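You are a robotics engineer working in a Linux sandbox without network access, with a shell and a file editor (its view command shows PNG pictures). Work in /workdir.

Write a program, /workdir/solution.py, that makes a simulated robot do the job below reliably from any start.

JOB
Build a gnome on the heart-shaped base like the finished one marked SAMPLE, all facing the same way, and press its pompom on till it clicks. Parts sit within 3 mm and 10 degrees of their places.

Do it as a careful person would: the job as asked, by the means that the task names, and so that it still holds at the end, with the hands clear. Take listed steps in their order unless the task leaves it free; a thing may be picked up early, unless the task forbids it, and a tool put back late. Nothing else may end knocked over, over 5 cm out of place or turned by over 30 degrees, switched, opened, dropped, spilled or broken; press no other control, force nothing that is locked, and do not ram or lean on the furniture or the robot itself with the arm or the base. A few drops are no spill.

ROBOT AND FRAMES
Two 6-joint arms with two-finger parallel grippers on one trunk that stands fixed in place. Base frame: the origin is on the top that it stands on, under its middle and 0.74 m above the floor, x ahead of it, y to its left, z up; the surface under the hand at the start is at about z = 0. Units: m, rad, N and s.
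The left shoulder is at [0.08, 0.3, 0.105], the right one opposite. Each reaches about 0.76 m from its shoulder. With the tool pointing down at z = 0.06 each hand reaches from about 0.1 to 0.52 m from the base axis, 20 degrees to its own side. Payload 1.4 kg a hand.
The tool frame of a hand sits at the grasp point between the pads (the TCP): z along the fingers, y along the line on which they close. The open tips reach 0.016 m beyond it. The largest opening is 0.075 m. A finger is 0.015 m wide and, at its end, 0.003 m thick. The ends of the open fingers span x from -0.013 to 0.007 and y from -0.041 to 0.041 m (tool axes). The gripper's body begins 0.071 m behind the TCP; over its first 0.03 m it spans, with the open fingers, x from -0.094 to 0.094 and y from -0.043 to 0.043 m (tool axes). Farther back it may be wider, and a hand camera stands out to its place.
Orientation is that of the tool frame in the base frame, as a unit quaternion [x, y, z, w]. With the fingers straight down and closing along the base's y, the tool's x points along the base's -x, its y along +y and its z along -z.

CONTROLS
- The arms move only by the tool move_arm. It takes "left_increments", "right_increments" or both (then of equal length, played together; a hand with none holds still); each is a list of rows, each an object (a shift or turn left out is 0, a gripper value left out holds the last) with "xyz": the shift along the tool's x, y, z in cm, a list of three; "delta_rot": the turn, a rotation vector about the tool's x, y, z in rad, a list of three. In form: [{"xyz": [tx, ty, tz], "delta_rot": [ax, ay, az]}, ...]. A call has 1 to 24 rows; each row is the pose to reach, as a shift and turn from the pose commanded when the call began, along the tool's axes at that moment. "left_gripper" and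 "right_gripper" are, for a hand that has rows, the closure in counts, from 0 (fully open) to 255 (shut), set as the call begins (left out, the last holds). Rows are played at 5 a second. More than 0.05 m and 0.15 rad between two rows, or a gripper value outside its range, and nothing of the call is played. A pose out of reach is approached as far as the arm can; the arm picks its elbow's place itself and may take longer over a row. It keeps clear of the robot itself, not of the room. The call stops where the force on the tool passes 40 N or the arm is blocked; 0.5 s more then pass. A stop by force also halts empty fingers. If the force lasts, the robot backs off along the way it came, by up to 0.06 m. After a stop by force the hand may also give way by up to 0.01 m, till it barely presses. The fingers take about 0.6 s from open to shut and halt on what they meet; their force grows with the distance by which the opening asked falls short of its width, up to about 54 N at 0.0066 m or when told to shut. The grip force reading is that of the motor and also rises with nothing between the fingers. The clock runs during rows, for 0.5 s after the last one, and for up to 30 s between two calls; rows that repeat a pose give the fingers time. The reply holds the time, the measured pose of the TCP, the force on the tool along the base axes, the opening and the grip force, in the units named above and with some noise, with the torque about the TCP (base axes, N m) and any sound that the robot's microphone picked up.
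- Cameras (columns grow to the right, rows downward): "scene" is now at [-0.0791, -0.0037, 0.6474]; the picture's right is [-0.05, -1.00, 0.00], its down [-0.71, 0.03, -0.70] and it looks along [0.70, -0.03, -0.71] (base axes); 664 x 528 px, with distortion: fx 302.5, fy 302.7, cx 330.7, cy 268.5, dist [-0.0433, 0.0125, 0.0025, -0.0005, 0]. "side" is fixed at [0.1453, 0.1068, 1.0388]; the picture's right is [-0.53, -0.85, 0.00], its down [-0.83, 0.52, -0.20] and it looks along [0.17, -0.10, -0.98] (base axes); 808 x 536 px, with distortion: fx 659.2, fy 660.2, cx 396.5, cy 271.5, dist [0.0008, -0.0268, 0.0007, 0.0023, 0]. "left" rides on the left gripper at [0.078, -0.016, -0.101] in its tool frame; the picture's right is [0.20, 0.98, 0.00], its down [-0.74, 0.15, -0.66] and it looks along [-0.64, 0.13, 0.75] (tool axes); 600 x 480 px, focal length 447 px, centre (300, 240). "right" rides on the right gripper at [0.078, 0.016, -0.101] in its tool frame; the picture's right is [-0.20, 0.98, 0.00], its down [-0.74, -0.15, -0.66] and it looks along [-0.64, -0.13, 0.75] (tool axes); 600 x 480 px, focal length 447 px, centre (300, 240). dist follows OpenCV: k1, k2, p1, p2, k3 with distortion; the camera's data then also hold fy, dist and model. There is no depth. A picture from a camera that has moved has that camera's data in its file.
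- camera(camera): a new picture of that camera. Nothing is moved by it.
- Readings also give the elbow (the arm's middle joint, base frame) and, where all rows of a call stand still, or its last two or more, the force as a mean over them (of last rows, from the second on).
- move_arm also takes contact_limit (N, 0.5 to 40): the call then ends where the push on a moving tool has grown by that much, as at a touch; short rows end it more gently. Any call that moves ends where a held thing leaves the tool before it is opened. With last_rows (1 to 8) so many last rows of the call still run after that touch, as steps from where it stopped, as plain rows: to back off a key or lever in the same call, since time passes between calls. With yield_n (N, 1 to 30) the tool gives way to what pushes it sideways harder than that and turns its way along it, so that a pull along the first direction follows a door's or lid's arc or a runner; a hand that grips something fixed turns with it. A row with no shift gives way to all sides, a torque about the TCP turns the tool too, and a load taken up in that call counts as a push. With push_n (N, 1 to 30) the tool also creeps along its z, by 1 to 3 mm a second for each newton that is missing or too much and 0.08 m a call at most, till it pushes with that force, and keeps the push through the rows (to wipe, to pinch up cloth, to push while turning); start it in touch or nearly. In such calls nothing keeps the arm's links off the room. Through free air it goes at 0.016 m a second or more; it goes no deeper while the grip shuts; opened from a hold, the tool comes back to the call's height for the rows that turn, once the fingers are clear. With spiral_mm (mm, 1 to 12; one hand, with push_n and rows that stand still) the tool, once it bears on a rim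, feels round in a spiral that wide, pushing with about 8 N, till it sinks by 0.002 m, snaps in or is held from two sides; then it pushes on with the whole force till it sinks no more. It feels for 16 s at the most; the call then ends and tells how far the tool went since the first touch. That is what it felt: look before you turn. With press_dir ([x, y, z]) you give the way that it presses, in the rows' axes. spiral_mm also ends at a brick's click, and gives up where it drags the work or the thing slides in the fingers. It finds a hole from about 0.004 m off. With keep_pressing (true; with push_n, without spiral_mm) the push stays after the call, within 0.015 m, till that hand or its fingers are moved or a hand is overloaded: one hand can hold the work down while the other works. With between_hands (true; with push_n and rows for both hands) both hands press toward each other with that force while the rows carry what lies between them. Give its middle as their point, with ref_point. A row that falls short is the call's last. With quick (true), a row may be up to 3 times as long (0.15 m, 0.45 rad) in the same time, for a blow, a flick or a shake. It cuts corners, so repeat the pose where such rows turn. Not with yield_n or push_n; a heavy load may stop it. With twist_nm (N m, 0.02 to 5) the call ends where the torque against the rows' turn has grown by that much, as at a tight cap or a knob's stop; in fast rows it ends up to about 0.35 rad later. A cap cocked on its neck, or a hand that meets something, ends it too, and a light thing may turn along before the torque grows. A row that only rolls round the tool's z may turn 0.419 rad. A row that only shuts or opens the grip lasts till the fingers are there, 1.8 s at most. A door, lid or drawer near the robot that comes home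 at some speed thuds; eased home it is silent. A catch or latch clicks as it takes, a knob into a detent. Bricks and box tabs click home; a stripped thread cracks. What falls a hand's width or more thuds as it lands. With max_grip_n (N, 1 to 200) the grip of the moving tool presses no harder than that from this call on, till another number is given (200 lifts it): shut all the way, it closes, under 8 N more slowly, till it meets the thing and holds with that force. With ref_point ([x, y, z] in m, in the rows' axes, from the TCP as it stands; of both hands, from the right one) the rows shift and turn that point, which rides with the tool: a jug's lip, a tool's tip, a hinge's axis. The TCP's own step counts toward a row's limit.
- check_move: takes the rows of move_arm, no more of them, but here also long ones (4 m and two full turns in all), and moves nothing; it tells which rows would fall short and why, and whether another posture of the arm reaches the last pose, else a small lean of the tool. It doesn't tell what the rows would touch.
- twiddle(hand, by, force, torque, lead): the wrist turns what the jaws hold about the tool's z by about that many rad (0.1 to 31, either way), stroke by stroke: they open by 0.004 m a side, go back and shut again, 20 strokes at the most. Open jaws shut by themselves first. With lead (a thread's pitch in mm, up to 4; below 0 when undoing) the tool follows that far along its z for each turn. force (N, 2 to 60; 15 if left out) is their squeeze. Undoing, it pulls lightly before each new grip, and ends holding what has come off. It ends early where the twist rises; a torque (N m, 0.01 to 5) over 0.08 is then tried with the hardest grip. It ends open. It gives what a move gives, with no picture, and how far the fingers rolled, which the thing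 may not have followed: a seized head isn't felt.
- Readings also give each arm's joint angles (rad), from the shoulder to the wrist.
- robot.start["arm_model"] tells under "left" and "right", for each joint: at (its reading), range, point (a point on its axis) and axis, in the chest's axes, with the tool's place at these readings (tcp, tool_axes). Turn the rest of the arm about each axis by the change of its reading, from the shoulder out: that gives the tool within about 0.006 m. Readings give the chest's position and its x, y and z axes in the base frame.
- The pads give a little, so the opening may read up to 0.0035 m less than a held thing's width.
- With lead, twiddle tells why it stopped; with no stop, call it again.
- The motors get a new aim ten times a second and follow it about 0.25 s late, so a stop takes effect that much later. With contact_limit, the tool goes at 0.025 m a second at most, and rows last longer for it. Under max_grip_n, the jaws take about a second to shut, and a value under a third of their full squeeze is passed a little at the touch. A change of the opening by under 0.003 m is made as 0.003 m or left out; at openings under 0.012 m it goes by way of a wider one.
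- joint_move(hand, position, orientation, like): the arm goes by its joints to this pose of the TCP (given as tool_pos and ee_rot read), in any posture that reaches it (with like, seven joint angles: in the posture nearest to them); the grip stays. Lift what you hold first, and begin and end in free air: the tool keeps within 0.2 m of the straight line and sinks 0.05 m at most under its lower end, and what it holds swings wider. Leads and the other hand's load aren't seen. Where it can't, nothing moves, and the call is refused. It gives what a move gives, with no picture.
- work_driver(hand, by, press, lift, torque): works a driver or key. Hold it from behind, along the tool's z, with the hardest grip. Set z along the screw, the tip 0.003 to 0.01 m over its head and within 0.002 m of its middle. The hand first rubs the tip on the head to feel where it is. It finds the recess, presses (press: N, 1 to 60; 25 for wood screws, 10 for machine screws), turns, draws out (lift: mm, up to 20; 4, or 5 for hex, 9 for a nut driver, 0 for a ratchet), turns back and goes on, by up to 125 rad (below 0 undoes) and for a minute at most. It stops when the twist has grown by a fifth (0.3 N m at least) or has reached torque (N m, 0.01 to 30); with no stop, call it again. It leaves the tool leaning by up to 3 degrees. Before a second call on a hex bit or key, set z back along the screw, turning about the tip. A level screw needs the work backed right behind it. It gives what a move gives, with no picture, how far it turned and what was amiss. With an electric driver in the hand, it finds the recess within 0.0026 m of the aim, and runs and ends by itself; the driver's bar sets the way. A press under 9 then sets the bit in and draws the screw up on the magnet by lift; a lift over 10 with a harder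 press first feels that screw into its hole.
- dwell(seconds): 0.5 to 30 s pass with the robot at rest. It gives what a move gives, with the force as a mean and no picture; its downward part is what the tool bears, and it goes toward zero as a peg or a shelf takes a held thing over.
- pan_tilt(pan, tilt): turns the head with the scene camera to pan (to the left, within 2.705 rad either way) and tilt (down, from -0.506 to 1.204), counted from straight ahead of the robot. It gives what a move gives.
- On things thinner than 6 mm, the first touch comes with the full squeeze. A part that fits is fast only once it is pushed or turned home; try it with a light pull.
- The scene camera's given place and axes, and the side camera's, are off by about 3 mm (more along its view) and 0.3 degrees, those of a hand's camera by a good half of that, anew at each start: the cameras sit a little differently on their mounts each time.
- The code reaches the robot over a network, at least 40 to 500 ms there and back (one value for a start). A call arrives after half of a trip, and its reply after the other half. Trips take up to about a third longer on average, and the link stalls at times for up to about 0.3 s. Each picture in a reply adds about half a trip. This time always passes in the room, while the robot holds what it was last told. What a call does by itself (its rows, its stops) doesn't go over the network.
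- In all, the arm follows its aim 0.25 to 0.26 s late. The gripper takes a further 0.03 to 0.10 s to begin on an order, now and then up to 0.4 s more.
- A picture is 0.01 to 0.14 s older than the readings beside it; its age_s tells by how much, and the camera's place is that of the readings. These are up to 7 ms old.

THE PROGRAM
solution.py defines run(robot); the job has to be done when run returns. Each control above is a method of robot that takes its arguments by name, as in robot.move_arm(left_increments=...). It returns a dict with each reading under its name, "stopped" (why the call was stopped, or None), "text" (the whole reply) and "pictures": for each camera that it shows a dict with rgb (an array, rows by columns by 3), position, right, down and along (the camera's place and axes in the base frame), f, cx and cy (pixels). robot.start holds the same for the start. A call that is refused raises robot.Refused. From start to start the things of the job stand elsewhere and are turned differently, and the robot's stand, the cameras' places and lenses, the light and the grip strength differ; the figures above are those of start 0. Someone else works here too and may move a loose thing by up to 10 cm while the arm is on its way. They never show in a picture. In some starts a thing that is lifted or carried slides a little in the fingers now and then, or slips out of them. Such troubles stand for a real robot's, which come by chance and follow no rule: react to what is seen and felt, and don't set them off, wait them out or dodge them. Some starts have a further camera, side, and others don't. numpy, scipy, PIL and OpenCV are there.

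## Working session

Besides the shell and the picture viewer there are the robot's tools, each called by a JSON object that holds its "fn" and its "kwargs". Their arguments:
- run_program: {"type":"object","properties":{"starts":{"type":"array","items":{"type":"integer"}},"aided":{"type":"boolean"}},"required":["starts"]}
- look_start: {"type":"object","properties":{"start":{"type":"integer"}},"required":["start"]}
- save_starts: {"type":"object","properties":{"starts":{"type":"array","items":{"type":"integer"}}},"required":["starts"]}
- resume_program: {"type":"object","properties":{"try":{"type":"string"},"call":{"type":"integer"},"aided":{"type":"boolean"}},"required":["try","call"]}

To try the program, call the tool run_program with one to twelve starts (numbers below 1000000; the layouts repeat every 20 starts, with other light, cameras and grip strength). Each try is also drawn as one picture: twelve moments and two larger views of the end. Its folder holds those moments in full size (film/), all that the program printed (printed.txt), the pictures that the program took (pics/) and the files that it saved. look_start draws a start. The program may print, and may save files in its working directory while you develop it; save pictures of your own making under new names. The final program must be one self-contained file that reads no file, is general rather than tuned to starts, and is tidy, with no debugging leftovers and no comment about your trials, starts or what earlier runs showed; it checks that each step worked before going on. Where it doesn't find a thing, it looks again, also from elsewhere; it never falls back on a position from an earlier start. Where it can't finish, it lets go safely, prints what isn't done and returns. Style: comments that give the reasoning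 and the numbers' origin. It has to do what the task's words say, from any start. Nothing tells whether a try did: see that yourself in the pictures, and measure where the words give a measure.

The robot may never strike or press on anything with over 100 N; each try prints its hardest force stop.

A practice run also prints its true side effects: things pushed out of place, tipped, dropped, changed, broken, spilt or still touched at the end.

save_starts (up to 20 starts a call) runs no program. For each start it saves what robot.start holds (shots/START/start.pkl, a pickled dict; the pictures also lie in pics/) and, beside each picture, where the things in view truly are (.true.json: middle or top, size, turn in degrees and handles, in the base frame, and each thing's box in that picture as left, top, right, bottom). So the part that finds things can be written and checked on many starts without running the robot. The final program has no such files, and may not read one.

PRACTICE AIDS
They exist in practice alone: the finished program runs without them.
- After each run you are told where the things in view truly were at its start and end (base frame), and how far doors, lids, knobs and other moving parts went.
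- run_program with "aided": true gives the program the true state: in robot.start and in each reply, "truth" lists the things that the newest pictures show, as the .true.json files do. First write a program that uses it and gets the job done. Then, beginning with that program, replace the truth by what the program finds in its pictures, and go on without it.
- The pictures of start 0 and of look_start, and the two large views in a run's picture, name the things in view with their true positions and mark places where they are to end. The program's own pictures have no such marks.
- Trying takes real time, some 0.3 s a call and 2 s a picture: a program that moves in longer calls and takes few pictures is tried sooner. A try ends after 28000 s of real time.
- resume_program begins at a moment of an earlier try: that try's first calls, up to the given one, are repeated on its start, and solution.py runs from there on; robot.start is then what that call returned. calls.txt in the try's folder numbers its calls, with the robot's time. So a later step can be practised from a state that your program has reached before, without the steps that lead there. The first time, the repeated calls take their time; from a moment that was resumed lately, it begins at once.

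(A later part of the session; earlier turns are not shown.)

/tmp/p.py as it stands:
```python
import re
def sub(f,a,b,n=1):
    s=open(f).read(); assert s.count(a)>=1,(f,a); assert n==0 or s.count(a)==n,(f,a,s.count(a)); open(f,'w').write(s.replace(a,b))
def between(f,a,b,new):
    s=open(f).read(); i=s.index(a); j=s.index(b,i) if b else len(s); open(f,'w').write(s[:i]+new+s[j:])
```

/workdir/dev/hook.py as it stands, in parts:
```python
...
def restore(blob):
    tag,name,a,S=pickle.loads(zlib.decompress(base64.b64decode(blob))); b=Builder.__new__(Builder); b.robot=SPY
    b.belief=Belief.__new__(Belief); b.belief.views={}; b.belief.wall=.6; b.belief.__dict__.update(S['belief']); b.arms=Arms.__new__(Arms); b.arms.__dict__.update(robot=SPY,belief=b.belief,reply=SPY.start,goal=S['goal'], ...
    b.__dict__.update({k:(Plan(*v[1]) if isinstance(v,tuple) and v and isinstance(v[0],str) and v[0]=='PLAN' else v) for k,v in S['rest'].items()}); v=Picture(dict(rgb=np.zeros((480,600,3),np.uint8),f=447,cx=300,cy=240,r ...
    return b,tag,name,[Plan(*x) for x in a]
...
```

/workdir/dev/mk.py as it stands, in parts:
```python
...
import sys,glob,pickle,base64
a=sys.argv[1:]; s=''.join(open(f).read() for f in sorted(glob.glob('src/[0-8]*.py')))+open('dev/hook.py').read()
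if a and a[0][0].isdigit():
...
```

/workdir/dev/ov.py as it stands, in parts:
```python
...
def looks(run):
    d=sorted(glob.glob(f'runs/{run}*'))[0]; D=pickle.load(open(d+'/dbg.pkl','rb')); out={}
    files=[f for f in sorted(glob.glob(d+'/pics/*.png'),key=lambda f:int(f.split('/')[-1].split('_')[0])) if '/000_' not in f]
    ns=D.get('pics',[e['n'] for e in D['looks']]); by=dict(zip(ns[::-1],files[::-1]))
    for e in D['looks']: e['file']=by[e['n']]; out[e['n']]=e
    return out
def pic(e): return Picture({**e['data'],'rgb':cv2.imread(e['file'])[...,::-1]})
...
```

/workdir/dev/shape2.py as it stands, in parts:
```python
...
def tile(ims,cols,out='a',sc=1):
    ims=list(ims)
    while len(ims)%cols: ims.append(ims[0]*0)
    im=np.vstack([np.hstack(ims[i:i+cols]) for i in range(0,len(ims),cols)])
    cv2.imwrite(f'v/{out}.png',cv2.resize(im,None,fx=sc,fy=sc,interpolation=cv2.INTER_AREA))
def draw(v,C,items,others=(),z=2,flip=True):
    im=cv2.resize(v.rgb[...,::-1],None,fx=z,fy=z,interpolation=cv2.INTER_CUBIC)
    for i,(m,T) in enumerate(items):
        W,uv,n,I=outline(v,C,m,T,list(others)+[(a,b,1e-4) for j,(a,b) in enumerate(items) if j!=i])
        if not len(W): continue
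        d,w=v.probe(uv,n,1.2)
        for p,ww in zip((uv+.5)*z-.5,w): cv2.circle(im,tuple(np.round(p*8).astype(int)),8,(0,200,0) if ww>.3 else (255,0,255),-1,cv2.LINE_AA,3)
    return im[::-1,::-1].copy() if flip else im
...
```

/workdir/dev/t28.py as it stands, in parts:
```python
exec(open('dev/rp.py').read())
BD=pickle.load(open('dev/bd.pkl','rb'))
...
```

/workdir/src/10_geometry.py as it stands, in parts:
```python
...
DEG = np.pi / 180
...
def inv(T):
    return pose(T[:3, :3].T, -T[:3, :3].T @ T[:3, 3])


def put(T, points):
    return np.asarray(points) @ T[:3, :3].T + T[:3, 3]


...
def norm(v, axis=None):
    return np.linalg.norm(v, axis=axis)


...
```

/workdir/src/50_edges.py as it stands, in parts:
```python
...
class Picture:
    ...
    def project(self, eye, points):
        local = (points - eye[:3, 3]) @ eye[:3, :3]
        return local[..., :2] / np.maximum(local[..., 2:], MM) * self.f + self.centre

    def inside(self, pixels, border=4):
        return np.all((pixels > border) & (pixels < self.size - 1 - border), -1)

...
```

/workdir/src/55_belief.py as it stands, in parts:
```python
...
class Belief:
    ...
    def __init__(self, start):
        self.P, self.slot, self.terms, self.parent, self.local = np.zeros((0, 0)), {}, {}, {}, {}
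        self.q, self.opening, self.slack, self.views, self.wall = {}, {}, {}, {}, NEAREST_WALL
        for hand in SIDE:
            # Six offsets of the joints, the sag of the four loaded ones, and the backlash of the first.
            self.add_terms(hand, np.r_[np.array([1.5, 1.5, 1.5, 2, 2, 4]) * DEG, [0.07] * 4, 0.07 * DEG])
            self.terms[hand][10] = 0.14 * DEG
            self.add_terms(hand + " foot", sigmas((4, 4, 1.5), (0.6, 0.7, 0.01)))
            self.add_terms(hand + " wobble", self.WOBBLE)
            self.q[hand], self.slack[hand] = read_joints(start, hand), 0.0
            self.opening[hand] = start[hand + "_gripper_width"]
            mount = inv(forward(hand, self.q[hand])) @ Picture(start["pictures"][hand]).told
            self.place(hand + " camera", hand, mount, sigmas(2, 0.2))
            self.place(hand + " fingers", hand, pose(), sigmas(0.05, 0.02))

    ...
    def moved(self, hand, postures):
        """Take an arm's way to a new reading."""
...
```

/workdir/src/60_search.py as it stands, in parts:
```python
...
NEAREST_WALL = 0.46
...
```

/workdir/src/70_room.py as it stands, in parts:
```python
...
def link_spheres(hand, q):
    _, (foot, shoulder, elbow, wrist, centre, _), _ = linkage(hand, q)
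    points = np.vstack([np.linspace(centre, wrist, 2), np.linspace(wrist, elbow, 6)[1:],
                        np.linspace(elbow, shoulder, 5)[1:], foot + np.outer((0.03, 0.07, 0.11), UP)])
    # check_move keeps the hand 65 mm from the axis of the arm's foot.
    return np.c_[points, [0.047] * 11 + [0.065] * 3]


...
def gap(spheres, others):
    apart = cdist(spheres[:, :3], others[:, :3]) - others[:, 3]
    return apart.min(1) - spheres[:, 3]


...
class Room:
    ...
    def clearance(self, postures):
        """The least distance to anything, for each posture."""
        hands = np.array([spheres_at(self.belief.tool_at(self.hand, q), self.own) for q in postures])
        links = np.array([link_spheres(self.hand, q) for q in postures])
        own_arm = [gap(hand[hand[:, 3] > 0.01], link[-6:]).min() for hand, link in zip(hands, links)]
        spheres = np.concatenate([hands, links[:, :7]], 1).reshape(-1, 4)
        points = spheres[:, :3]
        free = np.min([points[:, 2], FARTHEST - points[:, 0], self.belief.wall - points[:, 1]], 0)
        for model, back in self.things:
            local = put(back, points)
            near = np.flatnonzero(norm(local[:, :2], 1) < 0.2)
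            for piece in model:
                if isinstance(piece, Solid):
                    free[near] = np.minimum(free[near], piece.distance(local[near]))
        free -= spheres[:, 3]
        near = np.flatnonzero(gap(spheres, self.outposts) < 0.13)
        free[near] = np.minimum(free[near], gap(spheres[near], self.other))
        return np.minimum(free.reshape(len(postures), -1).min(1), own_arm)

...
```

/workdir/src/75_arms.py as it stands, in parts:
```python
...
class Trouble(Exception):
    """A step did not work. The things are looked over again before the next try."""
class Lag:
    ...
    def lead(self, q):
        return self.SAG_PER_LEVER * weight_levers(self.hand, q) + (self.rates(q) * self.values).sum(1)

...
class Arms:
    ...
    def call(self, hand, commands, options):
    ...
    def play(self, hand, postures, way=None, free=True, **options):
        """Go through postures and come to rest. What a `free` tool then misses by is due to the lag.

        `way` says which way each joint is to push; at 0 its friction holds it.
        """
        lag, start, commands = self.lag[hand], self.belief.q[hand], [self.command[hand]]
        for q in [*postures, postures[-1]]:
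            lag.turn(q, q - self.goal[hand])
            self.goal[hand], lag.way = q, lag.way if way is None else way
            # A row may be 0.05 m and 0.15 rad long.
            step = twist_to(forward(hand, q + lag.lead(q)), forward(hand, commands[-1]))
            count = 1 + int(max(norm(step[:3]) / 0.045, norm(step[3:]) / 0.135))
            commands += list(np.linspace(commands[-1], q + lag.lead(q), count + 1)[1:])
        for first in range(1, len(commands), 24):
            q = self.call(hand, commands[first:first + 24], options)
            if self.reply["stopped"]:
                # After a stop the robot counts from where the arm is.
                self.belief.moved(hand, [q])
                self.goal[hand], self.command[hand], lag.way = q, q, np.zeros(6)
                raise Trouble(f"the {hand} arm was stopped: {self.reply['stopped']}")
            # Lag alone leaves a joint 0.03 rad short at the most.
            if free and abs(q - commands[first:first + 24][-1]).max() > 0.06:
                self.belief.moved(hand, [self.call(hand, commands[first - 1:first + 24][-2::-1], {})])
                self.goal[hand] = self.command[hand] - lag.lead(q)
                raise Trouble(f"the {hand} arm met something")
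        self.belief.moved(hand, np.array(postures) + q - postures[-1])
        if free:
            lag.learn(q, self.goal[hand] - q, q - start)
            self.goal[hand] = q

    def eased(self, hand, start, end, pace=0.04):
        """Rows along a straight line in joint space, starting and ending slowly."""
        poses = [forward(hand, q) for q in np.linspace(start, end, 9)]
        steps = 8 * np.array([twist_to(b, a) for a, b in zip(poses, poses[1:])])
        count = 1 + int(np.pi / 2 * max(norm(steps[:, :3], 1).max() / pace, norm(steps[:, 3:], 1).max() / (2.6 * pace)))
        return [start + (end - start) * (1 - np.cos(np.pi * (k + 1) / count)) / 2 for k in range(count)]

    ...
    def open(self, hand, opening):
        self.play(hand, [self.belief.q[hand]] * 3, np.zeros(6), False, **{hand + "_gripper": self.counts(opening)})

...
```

```bash
cd /workdir
python - <<'E'
exec(open('dev/p.py').read())
between('src/75_arms.py','            if self.reply["stopped"]:','        self.belief.moved(hand, np.array(postures) + q','''            if self.reply["stopped"]:
                # After a stop the robot counts from where the arm is.
                lag.way = np.zeros(6)
                self.give_up(hand, q, q, f"was stopped: {self.reply['stopped']}")
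            if "out of reach" in self.reply["text"]:
                self.belief.barred.append((hand, postures[-1]))
                self.give_up(hand, q, q + lag.lead(q), "can't reach its aim")
            # Lag alone leaves a joint 0.03 rad short at the most.
            if free and abs(q - commands[first:first + 24][-1]).max() > 0.06:
                q = self.call(hand, commands[first - 1:first + 24][-2::-1], {})
                self.give_up(hand, q, q + lag.lead(q), "met something")
''')
sub('src/75_arms.py','    def eased(self','''    def give_up(self, hand, q, command, why):
        self.belief.moved(hand, [q])
        self.goal[hand], self.command[hand] = q, command
        raise Trouble(f"the {hand} arm {why}")

    def eased(self''')
sub('src/55_belief.py','self.q, self.opening, self.slack, self.views, self.wall = {}, {}, {}, {}, NEAREST_WALL','self.q, self.opening, self.slack, self.views = {}, {}, {}, {}\n        # The left wall, and postures that an arm has failed to reach.\n        self.wall, self.barred = NEAREST_WALL, []')
sub('src/70_room.py','''        own_arm = [gap(hand[hand[:, 3] > 0.01], link[-6:]).min() for hand, link in zip(hands, links)]
''','''        # The robot stops a hand up to 8 mm short of its own arm.
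        own_arm = np.array([gap(hand[hand[:, 3] > 0.01], link[-6:]).min() for hand, link in zip(hands, links)]) - 0.008
        for hand, q in self.belief.barred:
            own_arm[(hand == self.hand) & (abs(np.array(postures) - q).max(1) < 0.08)] = -0.01
''')
sub('src/70_room.py',"    # check_move keeps the hand 65 mm from the axis of the arm's foot.\n","")
sub('dev/hook.py',"b.belief.wall=.6;","b.belief.wall=.6; b.belief.barred=[];")
E
python dev/mk.py dev/s_drop.py; timeout 570 python dev/t25.py 2>&1 | cut -c1-200
```

```text
0 13s shoes:l c0.9 a0 p50/1.1 body:r c0.1 a60 p42 beard:l c0.1 a0 p36/0.3 nose:l c0.3 a-120 p30 stake:r c0.1 a0 p12 hat:r c1.0 a45 p46 pompom:r c0.4 a-15 p42
1 7s shoes:l c1.7 a20 p50/9.0 body:r c0.3 a90 p42 beard:l c0.2 a0 p36/1.0 nose:l c1.1 a-30 p30 stake:r c0.1 a0 p12 hat:r c1.0 a30 p46 pompom:r c0.8 a-45 p42
2 7s shoes:l c1.4 a-20 p50/1.7 body:l c0.2 a0 p42 beard:l c0.2 a0 p36/0.6 nose:l c0.3 a-120 p30 stake:r c0.1 a0 p12 hat:r c1.0 a30 p46 pompom:l c0.8 a-60 p50
3 5s shoes:l c2.1 a-30 p50/2.3 body:r c0.1 a75 p42 beard:l c0.1 a0 p36/0.4 nose:l c0.3 a-150 p30 stake:r c0.1 a0 p12 hat:r c1.0 a30 p46 pompom:l c0.5 a-90 p42
4 9s shoes:l c0.9 a0 p50/1.3 body:r c0.1 a60 p42 beard:l c0.2 a0 p36/1.2 nose:l c0.3 a-165 p30 stake:r c0.0 a0 p12 hat:r c0.9 a-15 p46 pompom:r c0.6 a0 p42
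5 14s shoes:l c0.9 a0 p50/1.6 body:r c0.2 a75 p42 beard:l c0.1 a0 p36/1.1 nose:l c0.3 a-135 p30 stake:r c0.0 a0 p12 hat:r c0.9 a15 p46 pompom:r c0.6 a-30 p42
6 10s shoes: NONE/9.0 body:l c0.2 a0 p42 beard: NONE/9.0 nose:l c1.1 a0 p30 stake:r c0.4 a0 p12 hat:r c0.9 a15 p46 pompom:r c0.5 a30 p42
7 7s shoes:l c1.7 a20 p50/2.0 body:r c0.2 a75 p42 beard:l c0.2 a0 p36/0.4 nose:l c0.3 a-165 p30 stake:r c0.1 a0 p12 hat:r c1.3 a15 p46 pompom:r c0.7 a-90 p42
8 7s shoes:l c1.4 a-20 p50/1.5 body:l c0.2 a0 p42 beard:l c0.2 a0 p36/0.3 nose:l c0.3 a-120 p30 stake:r c0.2 a0 p12 hat:r c1.1 a60 p46 pompom:l c0.5 a-75 p42
9 8s shoes:l c1.4 a-20 p50/1.5 body:l c0.2 a0 p42 beard:l c0.2 a0 p36/0.3 nose:l c0.3 a-165 p30 stake:r c0.5 a0 p12 hat:r c1.0 a60 p46 pompom:l c0.5 a-75 p42
10 7s shoes:l c2.1 a-30 p50/2.3 body:r c0.2 a90 p42 beard:l c0.2 a0 p36/0.7 nose:l c1.3 a15 p30 stake:r c0.1 a0 p12 hat:r c1.0 a45 p46 pompom:r c0.7 a-45 p42
11 9s shoes:l c0.9 a0 p50/1.1 body:r c0.2 a75 p42 beard:l c0.1 a0 p36/0.3 nose:l c1.1 a-15 p30 stake:r c0.1 a0 p12 hat:r c1.0 a60 p46 pompom:r c0.5 a-15 p42
12 10s shoes:l c0.9 a0 p50/1.1 body:r c0.1 a60 p42 beard:l c0.1 a0 p36/0.3 nose:l c0.4 a-135 p30 stake:r c0.1 a0 p12 hat:r c0.9 a0 p46 pompom:r c0.5 a15 p42
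13 9s shoes:l c0.9 a0 p50/1.2 body:l c0.2 a0 p42 beard:l c0.2 a0 p36/0.4 nose:l c0.5 a-90 p30 stake:r c0.2 a0 p12 hat:r c1.0 a-15 p46 pompom:l c0.5 a-75 p42
14 12s shoes:l c1.0 a0 p50/1.0 body:l c0.2 a0 p42 beard:l c0.2 a0 p36/0.2 nose:l c0.3 a-150 p30 stake:r c0.7 a0 p12 hat:r c1.1 a60 p46 pompom:l c0.4 a-90 p42
15 8s shoes:l c1.8 a20 p50/2.7 body:r c0.2 a90 p42 beard:l c0.1 a0 p36/0.3 nose:l c1.2 a0 p30 stake:r c0.1 a0 p12 hat:r c1.1 a60 p46 pompom:l c0.8 a-60 p50
16 8s shoes:l c0.9 a0 p50/1.6 body:r c0.1 a60 p42 beard:l c0.4 a0 p43/1.3 nose:l c0.3 a-135 p30 stake:r c0.0 a0 p12 hat:r c0.9 a15 p46 pompom:r c0.5 a-15 p42
17 8s shoes:l c1.7 a20 p50/9.0 body:r c0.2 a75 p42 beard:l c0.2 a0 p36/1.0 nose:l c0.3 a-165 p30 stake:r c0.0 a0 p12 hat:r c0.9 a-15 p46 pompom:r c0.7 a-30 p42
18 8s shoes:l c0.9 a0 p50/1.7 body:r c0.1 a60 p42 beard:l c0.1 a0 p36/1.3 nose:l c0.3 a-120 p30 stake:r c0.2 a0 p12 hat:r c0.7 a0 p46 pompom:l c0.5 a-75 p42
19 9s shoes:l c1.4 a-20 p50/1.7 body:l c0.2 a0 p42 beard:l c0.2 a0 p36/0.4 nose:l c0.3 a-135 p30 stake:r c0.1 a0 p12 hat:r c0.9 a15 p46 pompom:r c0.7 a0 p42
```

{"fn": "run_program", "kwargs": {"starts": [2], "aided": true}}

```text
start 2: the program ran to its end; ended at 402 s after 189 calls; force stops 0; side effects: none; picture: runs/034_start2/film.png
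truly, at the start (base frame, m): gnome base middle [0.307, -0.056, 0.064], turned -55.0 degrees; gnome shoe block middle [0.247, 0.355, 0.023], turned -90.0 degrees; gnome body middle [0.345, 0.265, 0.043], turned -90.0 degrees; gnome beard middle [0.345, 0.355, 0.052], turned -90.0 degrees; gnome nose middle [0.488, 0.102, 0.013], turned -131.0 degrees; gnome hat middle [0.311, -0.402, 0.075], turned -100.0 degrees; heart stake middle [0.347, -0.306, 0.054], turned -100.0 degrees; pink pompom middle [0.225, -0.311, 0.04], turned -100.0 degrees; beard board middle [0.295, 0.31, 0.041], turned -90.0 degrees; hat board middle [0.266, -0.338, 0.014], turned -100.0 degrees; sample gnome middle [0.54, -0.18, 0.121], turned -80.0 degrees
truly, at the end (base frame, m): gnome base middle [0.306, -0.057, 0.064], turned -54.0 degrees; gnome shoe block middle [0.33, 0.124, 0.008], turned 15.0 degrees; gnome body middle [0.398, 0.121, 0.025], turned 7.0 degrees; gnome beard middle [0.413, 0.019, 0.013], turned -45.0 degrees; gnome nose middle [0.491, 0.123, 0.01], turned 160.0 degrees; gnome hat middle [0.215, -0.161, 0.014], turned -90.0 degrees; heart stake middle [0.259, -0.201, 0.003], turned -81.0 degrees; pink pompom middle [0.337, -0.046, 0.032], turned 50.0 degrees; hat board middle [0.266, -0.338, 0.014], turned -100.0 degrees; beard board middle [0.295, 0.31, 0.041], turned -90.0 degrees; sample gnome middle [0.54, -0.18, 0.121], turned -80.0 degrees
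 25   56 !!  thud
 50  105 !!  thud
 73  154 !!  thud
152  314 !!  thud
177  365 !!  thud
```

```bash
cd /workdir; grep -h "DROP\|TROUBLE\|Trace" runs/034*/log.txt | cut -c1-200
```

```text
 29   63 DROP shoes [311.0  91.0 153.0] ([0.331, 0.124, 0.008], 16.0, 180)
 54  113 DROP body [346.0  27.0 134.0] ([0.394, 0.117, 0.026], 19.0, 98)
 77  162 DROP beard [360.0  31.0 151.0] ([0.413, 0.019, 0.013], -45.0, 62)
108  224 DROP nose [494.0 100.0  43.0] ([0.491, 0.123, 0.01], 160.0, 107)
131  269 DROP stake [ 335.0 -215.0   48.0] ([0.259, -0.201, 0.003], -81.0, 90)
156  322 DROP hat [ 362.0 -156.0  129.0] ([0.215, -0.161, 0.014], -90.0, 103)
182  375 DROP pompom [319.0 -77.0 196.0] ([0.337, -0.046, 0.032], 50.0, 100)
```

{"fn": "run_program", "kwargs": {"starts": [3,5,7,10,12,16], "aided": true}}

```text
start 3: the program ran to its end; ended at 438 s after 189 calls; force stops 0; side effects: none; picture: runs/035_start3/film.png
truly, at the start (base frame, m): gnome base middle [0.315, -0.006, 0.064], turned -99.0 degrees; gnome shoe block middle [0.249, 0.313, 0.023], turned -92.0 degrees; gnome body middle [0.343, 0.22, 0.043], turned -92.0 degrees; gnome beard middle [0.347, 0.31, 0.052], turned -92.0 degrees; gnome nose middle [0.292, -0.146, 0.013], turned -110.0 degrees; gnome hat middle [0.342, -0.336, 0.075], turned -71.0 degrees; heart stake middle [0.328, -0.235, 0.054], turned -71.0 degrees; pink pompom middle [0.223, -0.297, 0.04], turned -71.0 degrees; beard board middle [0.295, 0.267, 0.041], turned -92.0 degrees; sample gnome middle [0.526, -0.265, 0.121], turned -74.0 degrees; hat board middle [0.273, -0.301, 0.014], turned -71.0 degrees
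truly, at the end (base frame, m): gnome base middle [0.315, -0.006, 0.064], turned -99.0 degrees; gnome shoe block middle [0.263, 0.3, 0.023], turned -94.0 degrees; gnome body middle [0.202, 0.088, 0.026], turned -165.0 degrees; gnome beard middle [0.425, 0.186, 0.013], turned 121.0 degrees; gnome nose middle [0.276, -0.094, 0.007], turned -156.0 degrees; gnome hat middle [0.392, -0.157, 0.047], turned -64.0 degrees; heart stake middle [0.276, -0.17, 0.012], turned -49.0 degrees; pink pompom middle [0.257, -0.259, 0.04], turned -76.0 degrees; beard board middle [0.295, 0.267, 0.041], turned -92.0 degrees; hat board middle [0.273, -0.301, 0.014], turned -71.0 degrees; sample gnome middle [0.526, -0.265, 0.121], turned -74.0 degrees
 71  161 !!  thud
149  340 !!  thud

start 5: the program ran to its end; ended at 480 s after 189 calls; force stops 0; side effects: none; picture: runs/035_start5/film.png
truly, at the start (base frame, m): gnome base middle [0.325, -0.072, 0.064], turned -139.0 degrees; gnome shoe block middle [0.297, 0.305, 0.023], turned -90.0 degrees; gnome body middle [0.395, 0.215, 0.043], turned -90.0 degrees; gnome beard middle [0.395, 0.305, 0.052], turned -90.0 degrees; gnome nose middle [0.294, 0.086, 0.013], turned -132.0 degrees; gnome hat middle [0.406, -0.359, 0.075], turned -75.0 degrees; heart stake middle [0.398, -0.258, 0.054], turned -75.0 degrees; pink pompom middle [0.289, -0.313, 0.04], turned -75.0 degrees; beard board middle [0.345, 0.26, 0.041], turned -90.0 degrees; hat board middle [0.338, -0.32, 0.014], turned -75.0 degrees; sample gnome middle [0.61, -0.22, 0.121], turned -69.0 degrees
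truly, at the end (base frame, m): gnome base middle [0.325, -0.072, 0.064], turned -139.0 degrees; gnome shoe block middle [0.311, 0.282, 0.023], turned -98.0 degrees; gnome body middle [0.398, 0.123, 0.028], turned -84.0 degrees; gnome beard middle [0.382, 0.212, 0.045], turned 39.0 degrees; gnome nose middle [0.276, 0.098, 0.012], turned -117.0 degrees; gnome hat middle [0.492, -0.255, 0.028], turned -76.0 degrees; heart stake middle [0.369, -0.209, 0.033], turned -71.0 degrees; pink pompom middle [0.452, -0.064, 0.012], turned 80.0 degrees; hat board middle [0.338, -0.32, 0.014], turned -75.0 degrees; beard board middle [0.345, 0.26, 0.041], turned -90.0 degrees
178  447 !!  thud

start 7: the program ran to its end; ended at 478 s after 198 calls; force stops 0; side effects: none; picture: runs/035_start7/film.png
truly, at the start (base frame, m): gnome base middle [0.305, -0.038, 0.064], turned -158.0 degrees; gnome shoe block middle [0.247, 0.255, 0.023], turned -90.0 degrees; gnome body middle [0.345, 0.165, 0.043], turned -90.0 degrees; gnome beard middle [0.345, 0.255, 0.052], turned -90.0 degrees; gnome nose middle [0.13, -0.036, 0.013], turned -146.0 degrees; gnome hat middle [0.342, -0.411, 0.075], turned -58.0 degrees; heart stake middle [0.306, -0.316, 0.054], turned -58.0 degrees; pink pompom middle [0.217, -0.4, 0.04], turned -58.0 degrees; hat board middle [0.266, -0.393, 0.014], turned -58.0 degrees; beard board middle [0.295, 0.21, 0.041], turned -90.0 degrees; sample gnome middle [0.557, -0.306, 0.121], turned -88.0 degrees
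truly, at the end (base frame, m): gnome base middle [0.305, -0.039, 0.064], turned -157.0 degrees; gnome shoe block middle [0.292, 0.194, 0.023], turned -99.0 degrees; gnome body middle [0.238, 0.057, 0.026], turned 88.0 degrees; gnome beard middle [0.289, 0.148, 0.051], turned -9.0 degrees; gnome nose middle [0.113, 0.079, 0.007], turned 145.0 degrees; gnome hat middle [0.323, -0.202, 0.014], turned 63.0 degrees; heart stake middle [0.228, -0.185, 0.003], turned 139.0 degrees; pink pompom middle [0.04, -0.041, 0.012], turned 124.0 degrees; hat board middle [0.266, -0.393, 0.014], turned -58.0 degrees; beard board middle [0.295, 0.211, 0.041], turned -90.0 degrees; sample gnome middle [0.557, -0.306, 0.121], turned -88.0 degrees
 24   61 !!  thud
 58  136 !!  thud
158  375 !!  thud
185  437 !!  thud

start 10: the program ran to its end; ended at 305 s after 150 calls; force stops 0; side effects: none; picture: runs/035_start10/film.png
truly, at the start (base frame, m): gnome base middle [0.25, -0.113, 0.064], turned -67.0 degrees; gnome shoe block middle [0.255, 0.315, 0.023], turned -96.0 degrees; gnome body middle [0.342, 0.215, 0.043], turned -96.0 degrees; gnome beard middle [0.352, 0.304, 0.052], turned -96.0 degrees; gnome nose middle [0.238, 0.226, 0.02], turned -96.0 degrees; gnome hat middle [0.354, -0.448, 0.075], turned -88.0 degrees; heart stake middle [0.371, -0.348, 0.054], turned -88.0 degrees; pink pompom middle [0.252, -0.376, 0.04], turned -88.0 degrees; beard board middle [0.297, 0.265, 0.041], turned -96.0 degrees; sample gnome middle [0.507, -0.238, 0.121], turned -91.0 degrees; hat board middle [0.298, -0.395, 0.014], turned -88.0 degrees
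truly, at the end (base frame, m): 
 25   65 !!  thud

start 12: the program ran to its end; ended at 361 s after 163 calls; force stops 0; side effects: none; picture: runs/035_start12/film.png
truly, at the start (base frame, m): gnome base middle [0.341, -0.064, 0.064], turned 152.0 degrees; gnome shoe block middle [0.297, 0.305, 0.023], turned -90.0 degrees; gnome body middle [0.395, 0.215, 0.043], turned -90.0 degrees; gnome beard middle [0.395, 0.305, 0.052], turned -90.0 degrees; gnome nose middle [0.175, 0.1, 0.013], turned 146.0 degrees; gnome hat middle [0.383, -0.371, 0.075], turned -101.0 degrees; heart stake middle [0.421, -0.276, 0.054], turned -101.0 degrees; pink pompom middle [0.299, -0.278, 0.04], turned -101.0 degrees; beard board middle [0.345, 0.26, 0.041], turned -90.0 degrees; hat board middle [0.34, -0.306, 0.014], turned -101.0 degrees; sample gnome middle [0.604, -0.189, 0.121], turned -94.0 degrees
truly, at the end (base frame, m): gnome base middle [0.341, -0.064, 0.064], turned 152.0 degrees; gnome shoe block middle [0.247, 0.266, 0.023], turned -114.0 degrees; gnome body middle [0.324, 0.088, 0.028], turned -109.0 degrees; gnome beard middle [0.395, 0.306, 0.052], turned -90.0 degrees; gnome nose middle [0.168, 0.177, 0.01], turned -163.0 degrees; gnome hat middle [0.36, -0.13, 0.067], turned -62.0 degrees; heart stake middle [0.307, -0.134, 0.028], turned -73.0 degrees; pink pompom middle [0.197, -0.319, 0.013], turned -151.0 degrees; hat board middle [0.34, -0.306, 0.014], turned -101.0 degrees; beard board middle [0.345, 0.26, 0.041], turned -90.0 degrees
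 52  118 !!  thud
 90  206 TROUBLE the right camera doesn't show the nose
131  289 !!  thud

start 16: the program ran to its end; ended at 326 s after 161 calls; force stops 0; side effects: none; picture: runs/035_start16/film.png
truly, at the start (base frame, m): gnome base middle [0.353, -0.159, 0.064], turned 67.0 degrees; gnome shoe block middle [0.296, 0.261, 0.023], turned -102.0 degrees; gnome body middle [0.373, 0.152, 0.043], turned -102.0 degrees; gnome beard middle [0.392, 0.24, 0.052], turned -102.0 degrees; gnome nose middle [0.31, -0.012, 0.013], turned 117.0 degrees; gnome hat middle [0.397, -0.489, 0.075], turned -95.0 degrees; heart stake middle [0.424, -0.391, 0.054], turned -95.0 degrees; pink pompom middle [0.303, -0.406, 0.04], turned -95.0 degrees; beard board middle [0.333, 0.207, 0.041], turned -102.0 degrees; hat board middle [0.347, -0.429, 0.014], turned -95.0 degrees; sample gnome middle [0.621, -0.215, 0.121], turned -84.0 degrees
truly, at the end (base frame, m): gnome base middle [0.353, -0.16, 0.064], turned 67.0 degrees; gnome shoe block middle [0.311, -0.012, 0.008], turned 5.0 degrees; gnome body middle [0.492, -0.041, 0.026], turned -25.0 degrees; gnome beard middle [0.474, 0.084, 0.007], turned -109.0 degrees; gnome nose middle [0.307, -0.067, 0.007], turned 140.0 degrees; gnome hat middle [0.316, -0.368, 0.042], turned -98.0 degrees; heart stake middle [0.37, -0.303, 0.012], turned -69.0 degrees; pink pompom middle [0.135, -0.283, 0.013], turned -10.0 degrees; hat board middle [0.347, -0.429, 0.014], turned -95.0 degrees; beard board middle [0.332, 0.207, 0.041], turned -102.0 degrees
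 48  110 !!  thud
 75  164 !!  thud
 90  205 TROUBLE the right camera doesn't show the nose
161  326 TROUBLE the right camera can't be brought to the pompom
```

```bash
cd /workdir; for n in shoes body beard nose stake hat pompom; do grep "DROP $n" runs/03[45]*/log.txt | sed 's/runs.//; s/.log.txt: */ /; s/  */ /g; s/\.0 / /g; s/\.0]/]/' | cut -c1-130; done; grep -h "TROUBLE\|Trace" runs/035_start10/log.txt | cut -c1-300; tail -3 runs/035_start10/log.txt | cut -c1-200
```

```text
034_start2 29 63 DROP shoes [311 91 153] ([0.331, 0.124, 0.008], 16.0, 180)
035_start10 29 73 DROP shoes [310 87 144] ([0.287, 0.095, 0.008], -127.0, 0)
035_start12 29 72 DROP shoes [346 259 88] ([0.248, 0.266, 0.023], -114.0, 180)
035_start16 28 66 DROP shoes [354 121 133] ([0.311, -0.012, 0.008], 5.0, 180)
035_start3 29 70 DROP shoes [277 300 96] ([0.263, 0.3, 0.023], -94.0, 0)
035_start5 29 78 DROP shoes [324 283 72] ([0.312, 0.282, 0.023], -99.0, 0)
035_start7 28 69 DROP shoes [307 200 100] ([0.292, 0.196, 0.023], -97.0, 0)
034_start2 54 113 DROP body [346 27 134] ([0.394, 0.117, 0.026], 19.0, 98)
035_start10 52 125 DROP body [353 143 79] ([0.283, 0.088, 0.028], 17.0, 180)
035_start12 57 128 DROP body [401 34 117] ([0.324, 0.088, 0.028], -109.0, 0)
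035_start16 53 120 DROP body [374 -84 137] ([0.492, -0.041, 0.026], -25.0, 98)
035_start3 53 121 DROP body [354 164 82] ([0.202, 0.088, 0.026], -165.0, 98)
035_start5 56 148 DROP body [402 157 72] ([0.398, 0.123, 0.028], -84.0, 0)
035_start7 63 148 DROP body [339 153 101] ([0.238, 0.057, 0.026], 88.0, 98)
034_start2 77 162 DROP beard [360 31 151] ([0.413, 0.019, 0.013], -45.0, 62)
035_start10 75 175 DROP beard [355 137 140] None
035_start12 79 175 DROP beard [407 304 138] ([0.395, 0.306, 0.052], -90.0, 0)
035_start16 80 173 DROP beard [434 111 163] ([0.474, 0.084, 0.007], -109.0, 39)
035_start3 75 169 DROP beard [381 152 151] ([0.425, 0.186, 0.013], 121.0, 62)
035_start5 79 203 DROP beard [404 298 137] ([0.382, 0.212, 0.045], 39.0, 180)
035_start7 85 198 DROP beard [363 246 142] ([0.289, 0.148, 0.051], -9.0, 166)
034_start2 108 224 DROP nose [494 100 43] ([0.491, 0.123, 0.01], 160.0, 107)
035_start10 95 217 DROP nose [244 225 54] None
035_start3 101 231 DROP nose [ 292 -147 38] ([0.294, -0.146, 0.013], -110.0, 0)
035_start5 107 273 DROP nose [290 87 38] ([0.276, 0.098, 0.012], -117.0, 143)
035_start7 111 260 DROP nose [131 -36 42] ([0.078, -0.031, 0.01], -78.0, 107)
034_start2 131 269 DROP stake [ 335 -215 48] ([0.259, -0.201, 0.003], -81.0, 90)
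035_start10 114 248 DROP stake [ 342 -284 49] None
035_start12 111 245 DROP stake [ 317 -166 52] ([0.307, -0.134, 0.028], -73.0, 63)
035_start16 112 240 DROP stake [ 390 -317 55] ([0.37, -0.303, 0.012], -69.0, 82)
035_start3 128 289 DROP stake [ 318 -152 50] ([0.276, -0.17, 0.012], -49.0, 82)
035_start5 132 336 DROP stake [ 346 -193 49] ([0.369, -0.209, 0.033], -73.0, 57)
035_start7 138 329 DROP stake [ 296 -169 49] ([0.294, -0.169, 0.051], -36.0, 0)
034_start2 156 322 DROP hat [ 362 -156 129] ([0.215, -0.161, 0.014], -90.0, 103)
035_start10 132 276 DROP hat [ 357 -440 68] None
035_start12 135 298 DROP hat [ 362 -124 137] ([0.36, -0.13, 0.067], -62.0, 0)
035_start16 137 285 DROP hat [ 415 -371 90] ([0.318, -0.358, 0.042], -99.0, 103)
035_start3 154 350 DROP hat [ 376 -101 130] ([0.392, -0.157, 0.047], -64.0, 0)
035_start5 156 394 DROP hat [ 411 -264 92] ([0.492, -0.255, 0.028], -76.0, 83)
035_start7 162 384 DROP hat [ 383 -289 96] ([0.326, -0.192, 0.014], 54.0, 103)
034_start2 182 375 DROP pompom [319 -77 196] ([0.337, -0.046, 0.032], 50.0, 100)
035_start10 150 304 DROP pompom [ 291 -311 116] None
035_start12 158 350 DROP pompom [ 347 -154 183] ([0.197, -0.319, 0.013], -151.0, 34)
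035_start16 161 326 DROP pompom [ 338 -352 107] ([0.135, -0.283, 0.013], -10.0, 63)
035_start3 183 417 DROP pompom [ 255 -259 88] ([0.257, -0.259, 0.04], -76.0, 0)
035_start5 182 455 DROP pompom [ 349 -139 198] ([0.452, -0.064, 0.012], 80.0, 0)
035_start7 189 444 DROP pompom [ 339 -220 190] ([0.04, -0.041, 0.012], 124.0, 145)
148  301   move l 1 at [224 357 223] err [-0.7 -0.6 -1.3] F [0.1, -1.2, -2.5] w 74.6 
149  304   move r 12 at [ 235 -446  212] err [-2.5  1.0  2.1] F [1.2, 0.1, 1.9] w 74.9 
150  304 DROP pompom [ 291.0 -311.0  116.0] None
```

View /workdir/runs/035_start10/film.png

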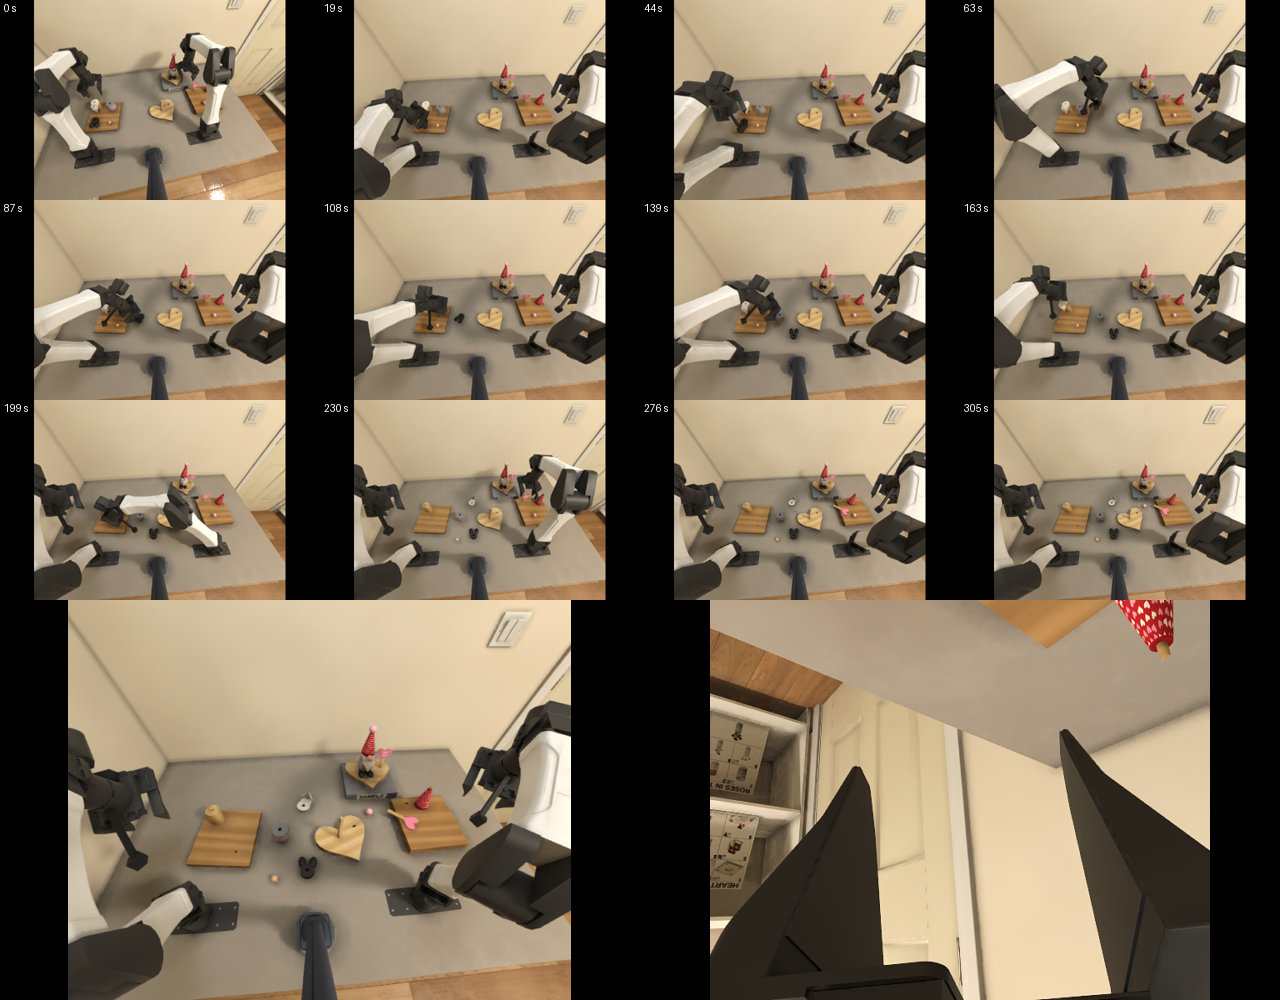

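```bash
cd /workdir
cat > dev/dr.py <<'E'
exec(open('dev/rp.py').read())
import re
def cases(only=None):
    out=[]
    for d in sorted(glob.glob('runs/03[45]_*')):
        run=d[5:]; L=looks(run); txt=open(d+'/log.txt').read()
        for m in re.finditer(r'^ *(\d+) +\d+ DROP (\w+) \[.*?\] \((.*)\)$',txt,re.M):
            n=int(m[1]); c,yaw,tilt=eval(m[3])
            if only and m[2] not in only: continue
            es=[L[k] for k in sorted(L) if n<=k<=n+9 and 'before' in L[k]][:3]
            out.append(dict(run=run,name=m[2],c=np.array(c),yaw=yaw,tilt=tilt,es=es))
    return out
def bel(e): return restore(base64.b64encode(e['before']))[0]
def cut(e,c,half,size,items=(),eye=None):
    v=pic(e); eye=e['eye'] if eye is None else eye; z=3; im=draw(v,eye,list(items),z=z,flip=e['cam']!='scene'); p=v.project(eye,c); p=(v.size-1-p if e['cam']!='scene' else p)*z
    h=int(half*v.f/norm(c-eye[:3,3])*z); return cv2.resize(cv2.getRectSubPix(im,(2*h,2*h),(float(p[0]),float(p[1]))),(size,size),interpolation=cv2.INTER_AREA)
E
cat > dev/t29.py <<'E'
exec(open('dev/dr.py').read())
ims=[]
for k in cases(sys.argv[1].split(',')):
    for e in k['es'][1:]:
        im=cut(e,k['c'],{'stake':.06,'hat':.06,'nose':.025,'pompom':.025}.get(k['name'],.05),int(sys.argv[2])); cv2.putText(im,f"{k['run'][9:]} {k['tilt']}",(3,12),0,.4,(0,255,255),1); ims.append(im)
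tile(ims,int(sys.argv[3]))
E
python dev/t29.py beard,body 200 6
```

```text
(no output)
```

View /workdir/v/a.png

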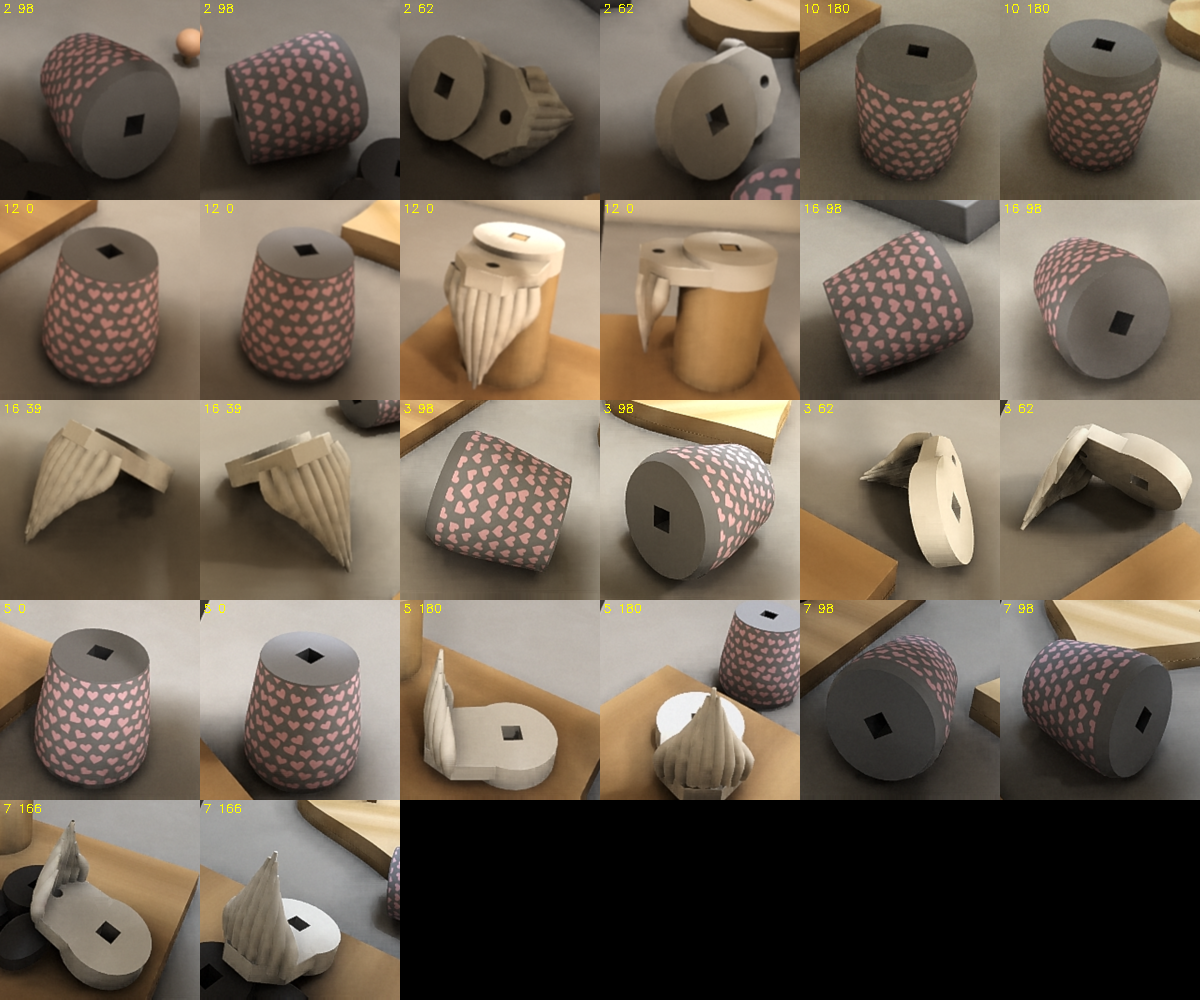

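```bash
cd /workdir; python dev/t29.py stake,hat,nose,pompom,shoes 120 10
```

```text
(no output)
```

View /workdir/v/a.png

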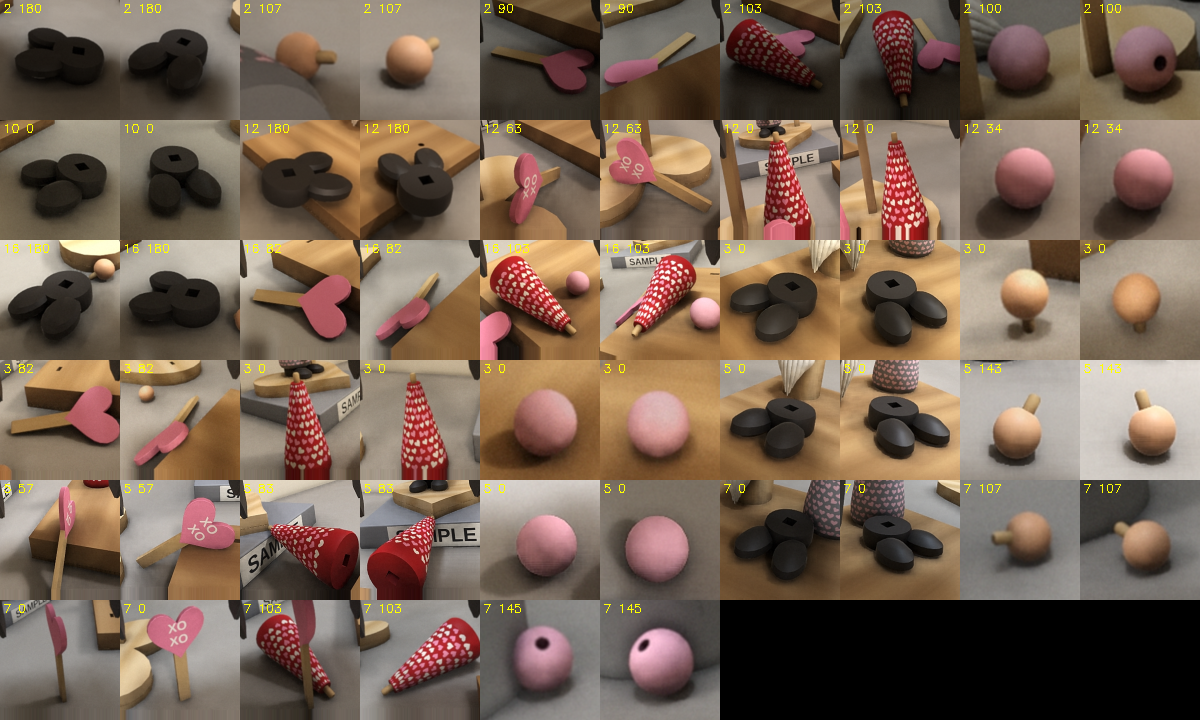

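```bash
cd /workdir; cat > dev/t30.py <<'E'
exec(open('dev/dr.py').read())
# unwrap the hat's lower part from looks of a normal run
ims=[]
for run in ('029_start0','029_start1','029_start25'):
    L=looks(run); c=0
    for n,e in L.items():
        if e['cam']=='scene' or 'hat' not in e['poses']: continue
        T=e['poses']['hat']; d=put(inv(T),e['eye'][:3,3]); az=np.arctan2(d[0],-d[1])/DEG; v=pic(e); p=v.project(e['eye'],put(T,[0,0,.02]))
        if norm(d)<.27 and v.inside(p,60) and (put(T,[0,0,.02])-e['eye'][:3,3])@e['eye'][:3,2]>0 and all(abs(az-a)>25 for r,a in [(i[1],i[2]) for i in ims] if r==run):
            im=cut(e,put(T,[0,0,.025]),.04,200); cv2.putText(im,'%.0f'%az,(3,12),0,.4,(0,255,255),1); ims.append((im,run,az))
tile([i[0] for i in ims][:12],6)
E
python dev/t30.py
```

```text
(no output)
```

View /workdir/v/a.png

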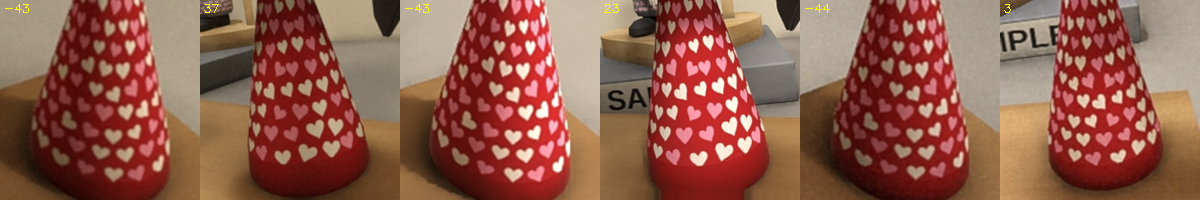

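```bash
cd /workdir; for f in $(grep -l "left the tool" runs/*/log.txt); do echo $f; grep -h "== take\|left the tool\|CKPT insert" $f | cut -c1-60 | grep -B4 -m1 "left the tool" | tr '\n' '|' | sed 's/  */ /g'; echo; done; ls -d runs/0{23,26,27,28,29,34,35}* | wc -l
```

```text
runs/014_start0/log.txt

runs/016_start0/log.txt

runs/017_start0/log.txt

runs/029_start1/log.txt

runs/029_start27/log.txt

runs/029_start31/log.txt

40
```

```bash
cd /workdir; for f in $(grep -l "left the tool" runs/*/log.txt); do echo $f; grep -ah "take\|left the tool\|CKPT insert" $f | sed 's/  */ /g; s/the commanded.*//; s/cost.*//; s/the held thing//' | cut -c1-50 | grep -a -B3 -m1 "left the" | tr '\n' '|'; echo; done; grep -l "thud" runs/0[12]*/log.txt
```

```text
runs/014_start0/log.txt
 45 0 == CKPT insert shoes| 46 92 !! stopped in row 8 (left hand):  left the |
runs/016_start0/log.txt
 46 91 !! stopped in row 7 (left hand):  left the |
runs/017_start0/log.txt
 59 120 !! stopped in row 3 (left hand):  left the|
runs/029_start1/log.txt
 6 12 survey wall 0.519 beardB:0.69/139/0 hatB:0.7| 10 27 look r rightF:0.96/85/2 hatB:0.78/171/5 sta| 12 34 == take shoes left | 24 64 !! stopped in row 6 (left hand):  left the |
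runs/029_start27/log.txt
 10 25 look r rightF:0.97/88/1 hatB:0.89/157/2 hat| 12 30 == take shoes left | 25 53 == CKPT insert shoes| 26 57 !! stopped in row 16 (left hand):  left the|
runs/029_start31/log.txt
```

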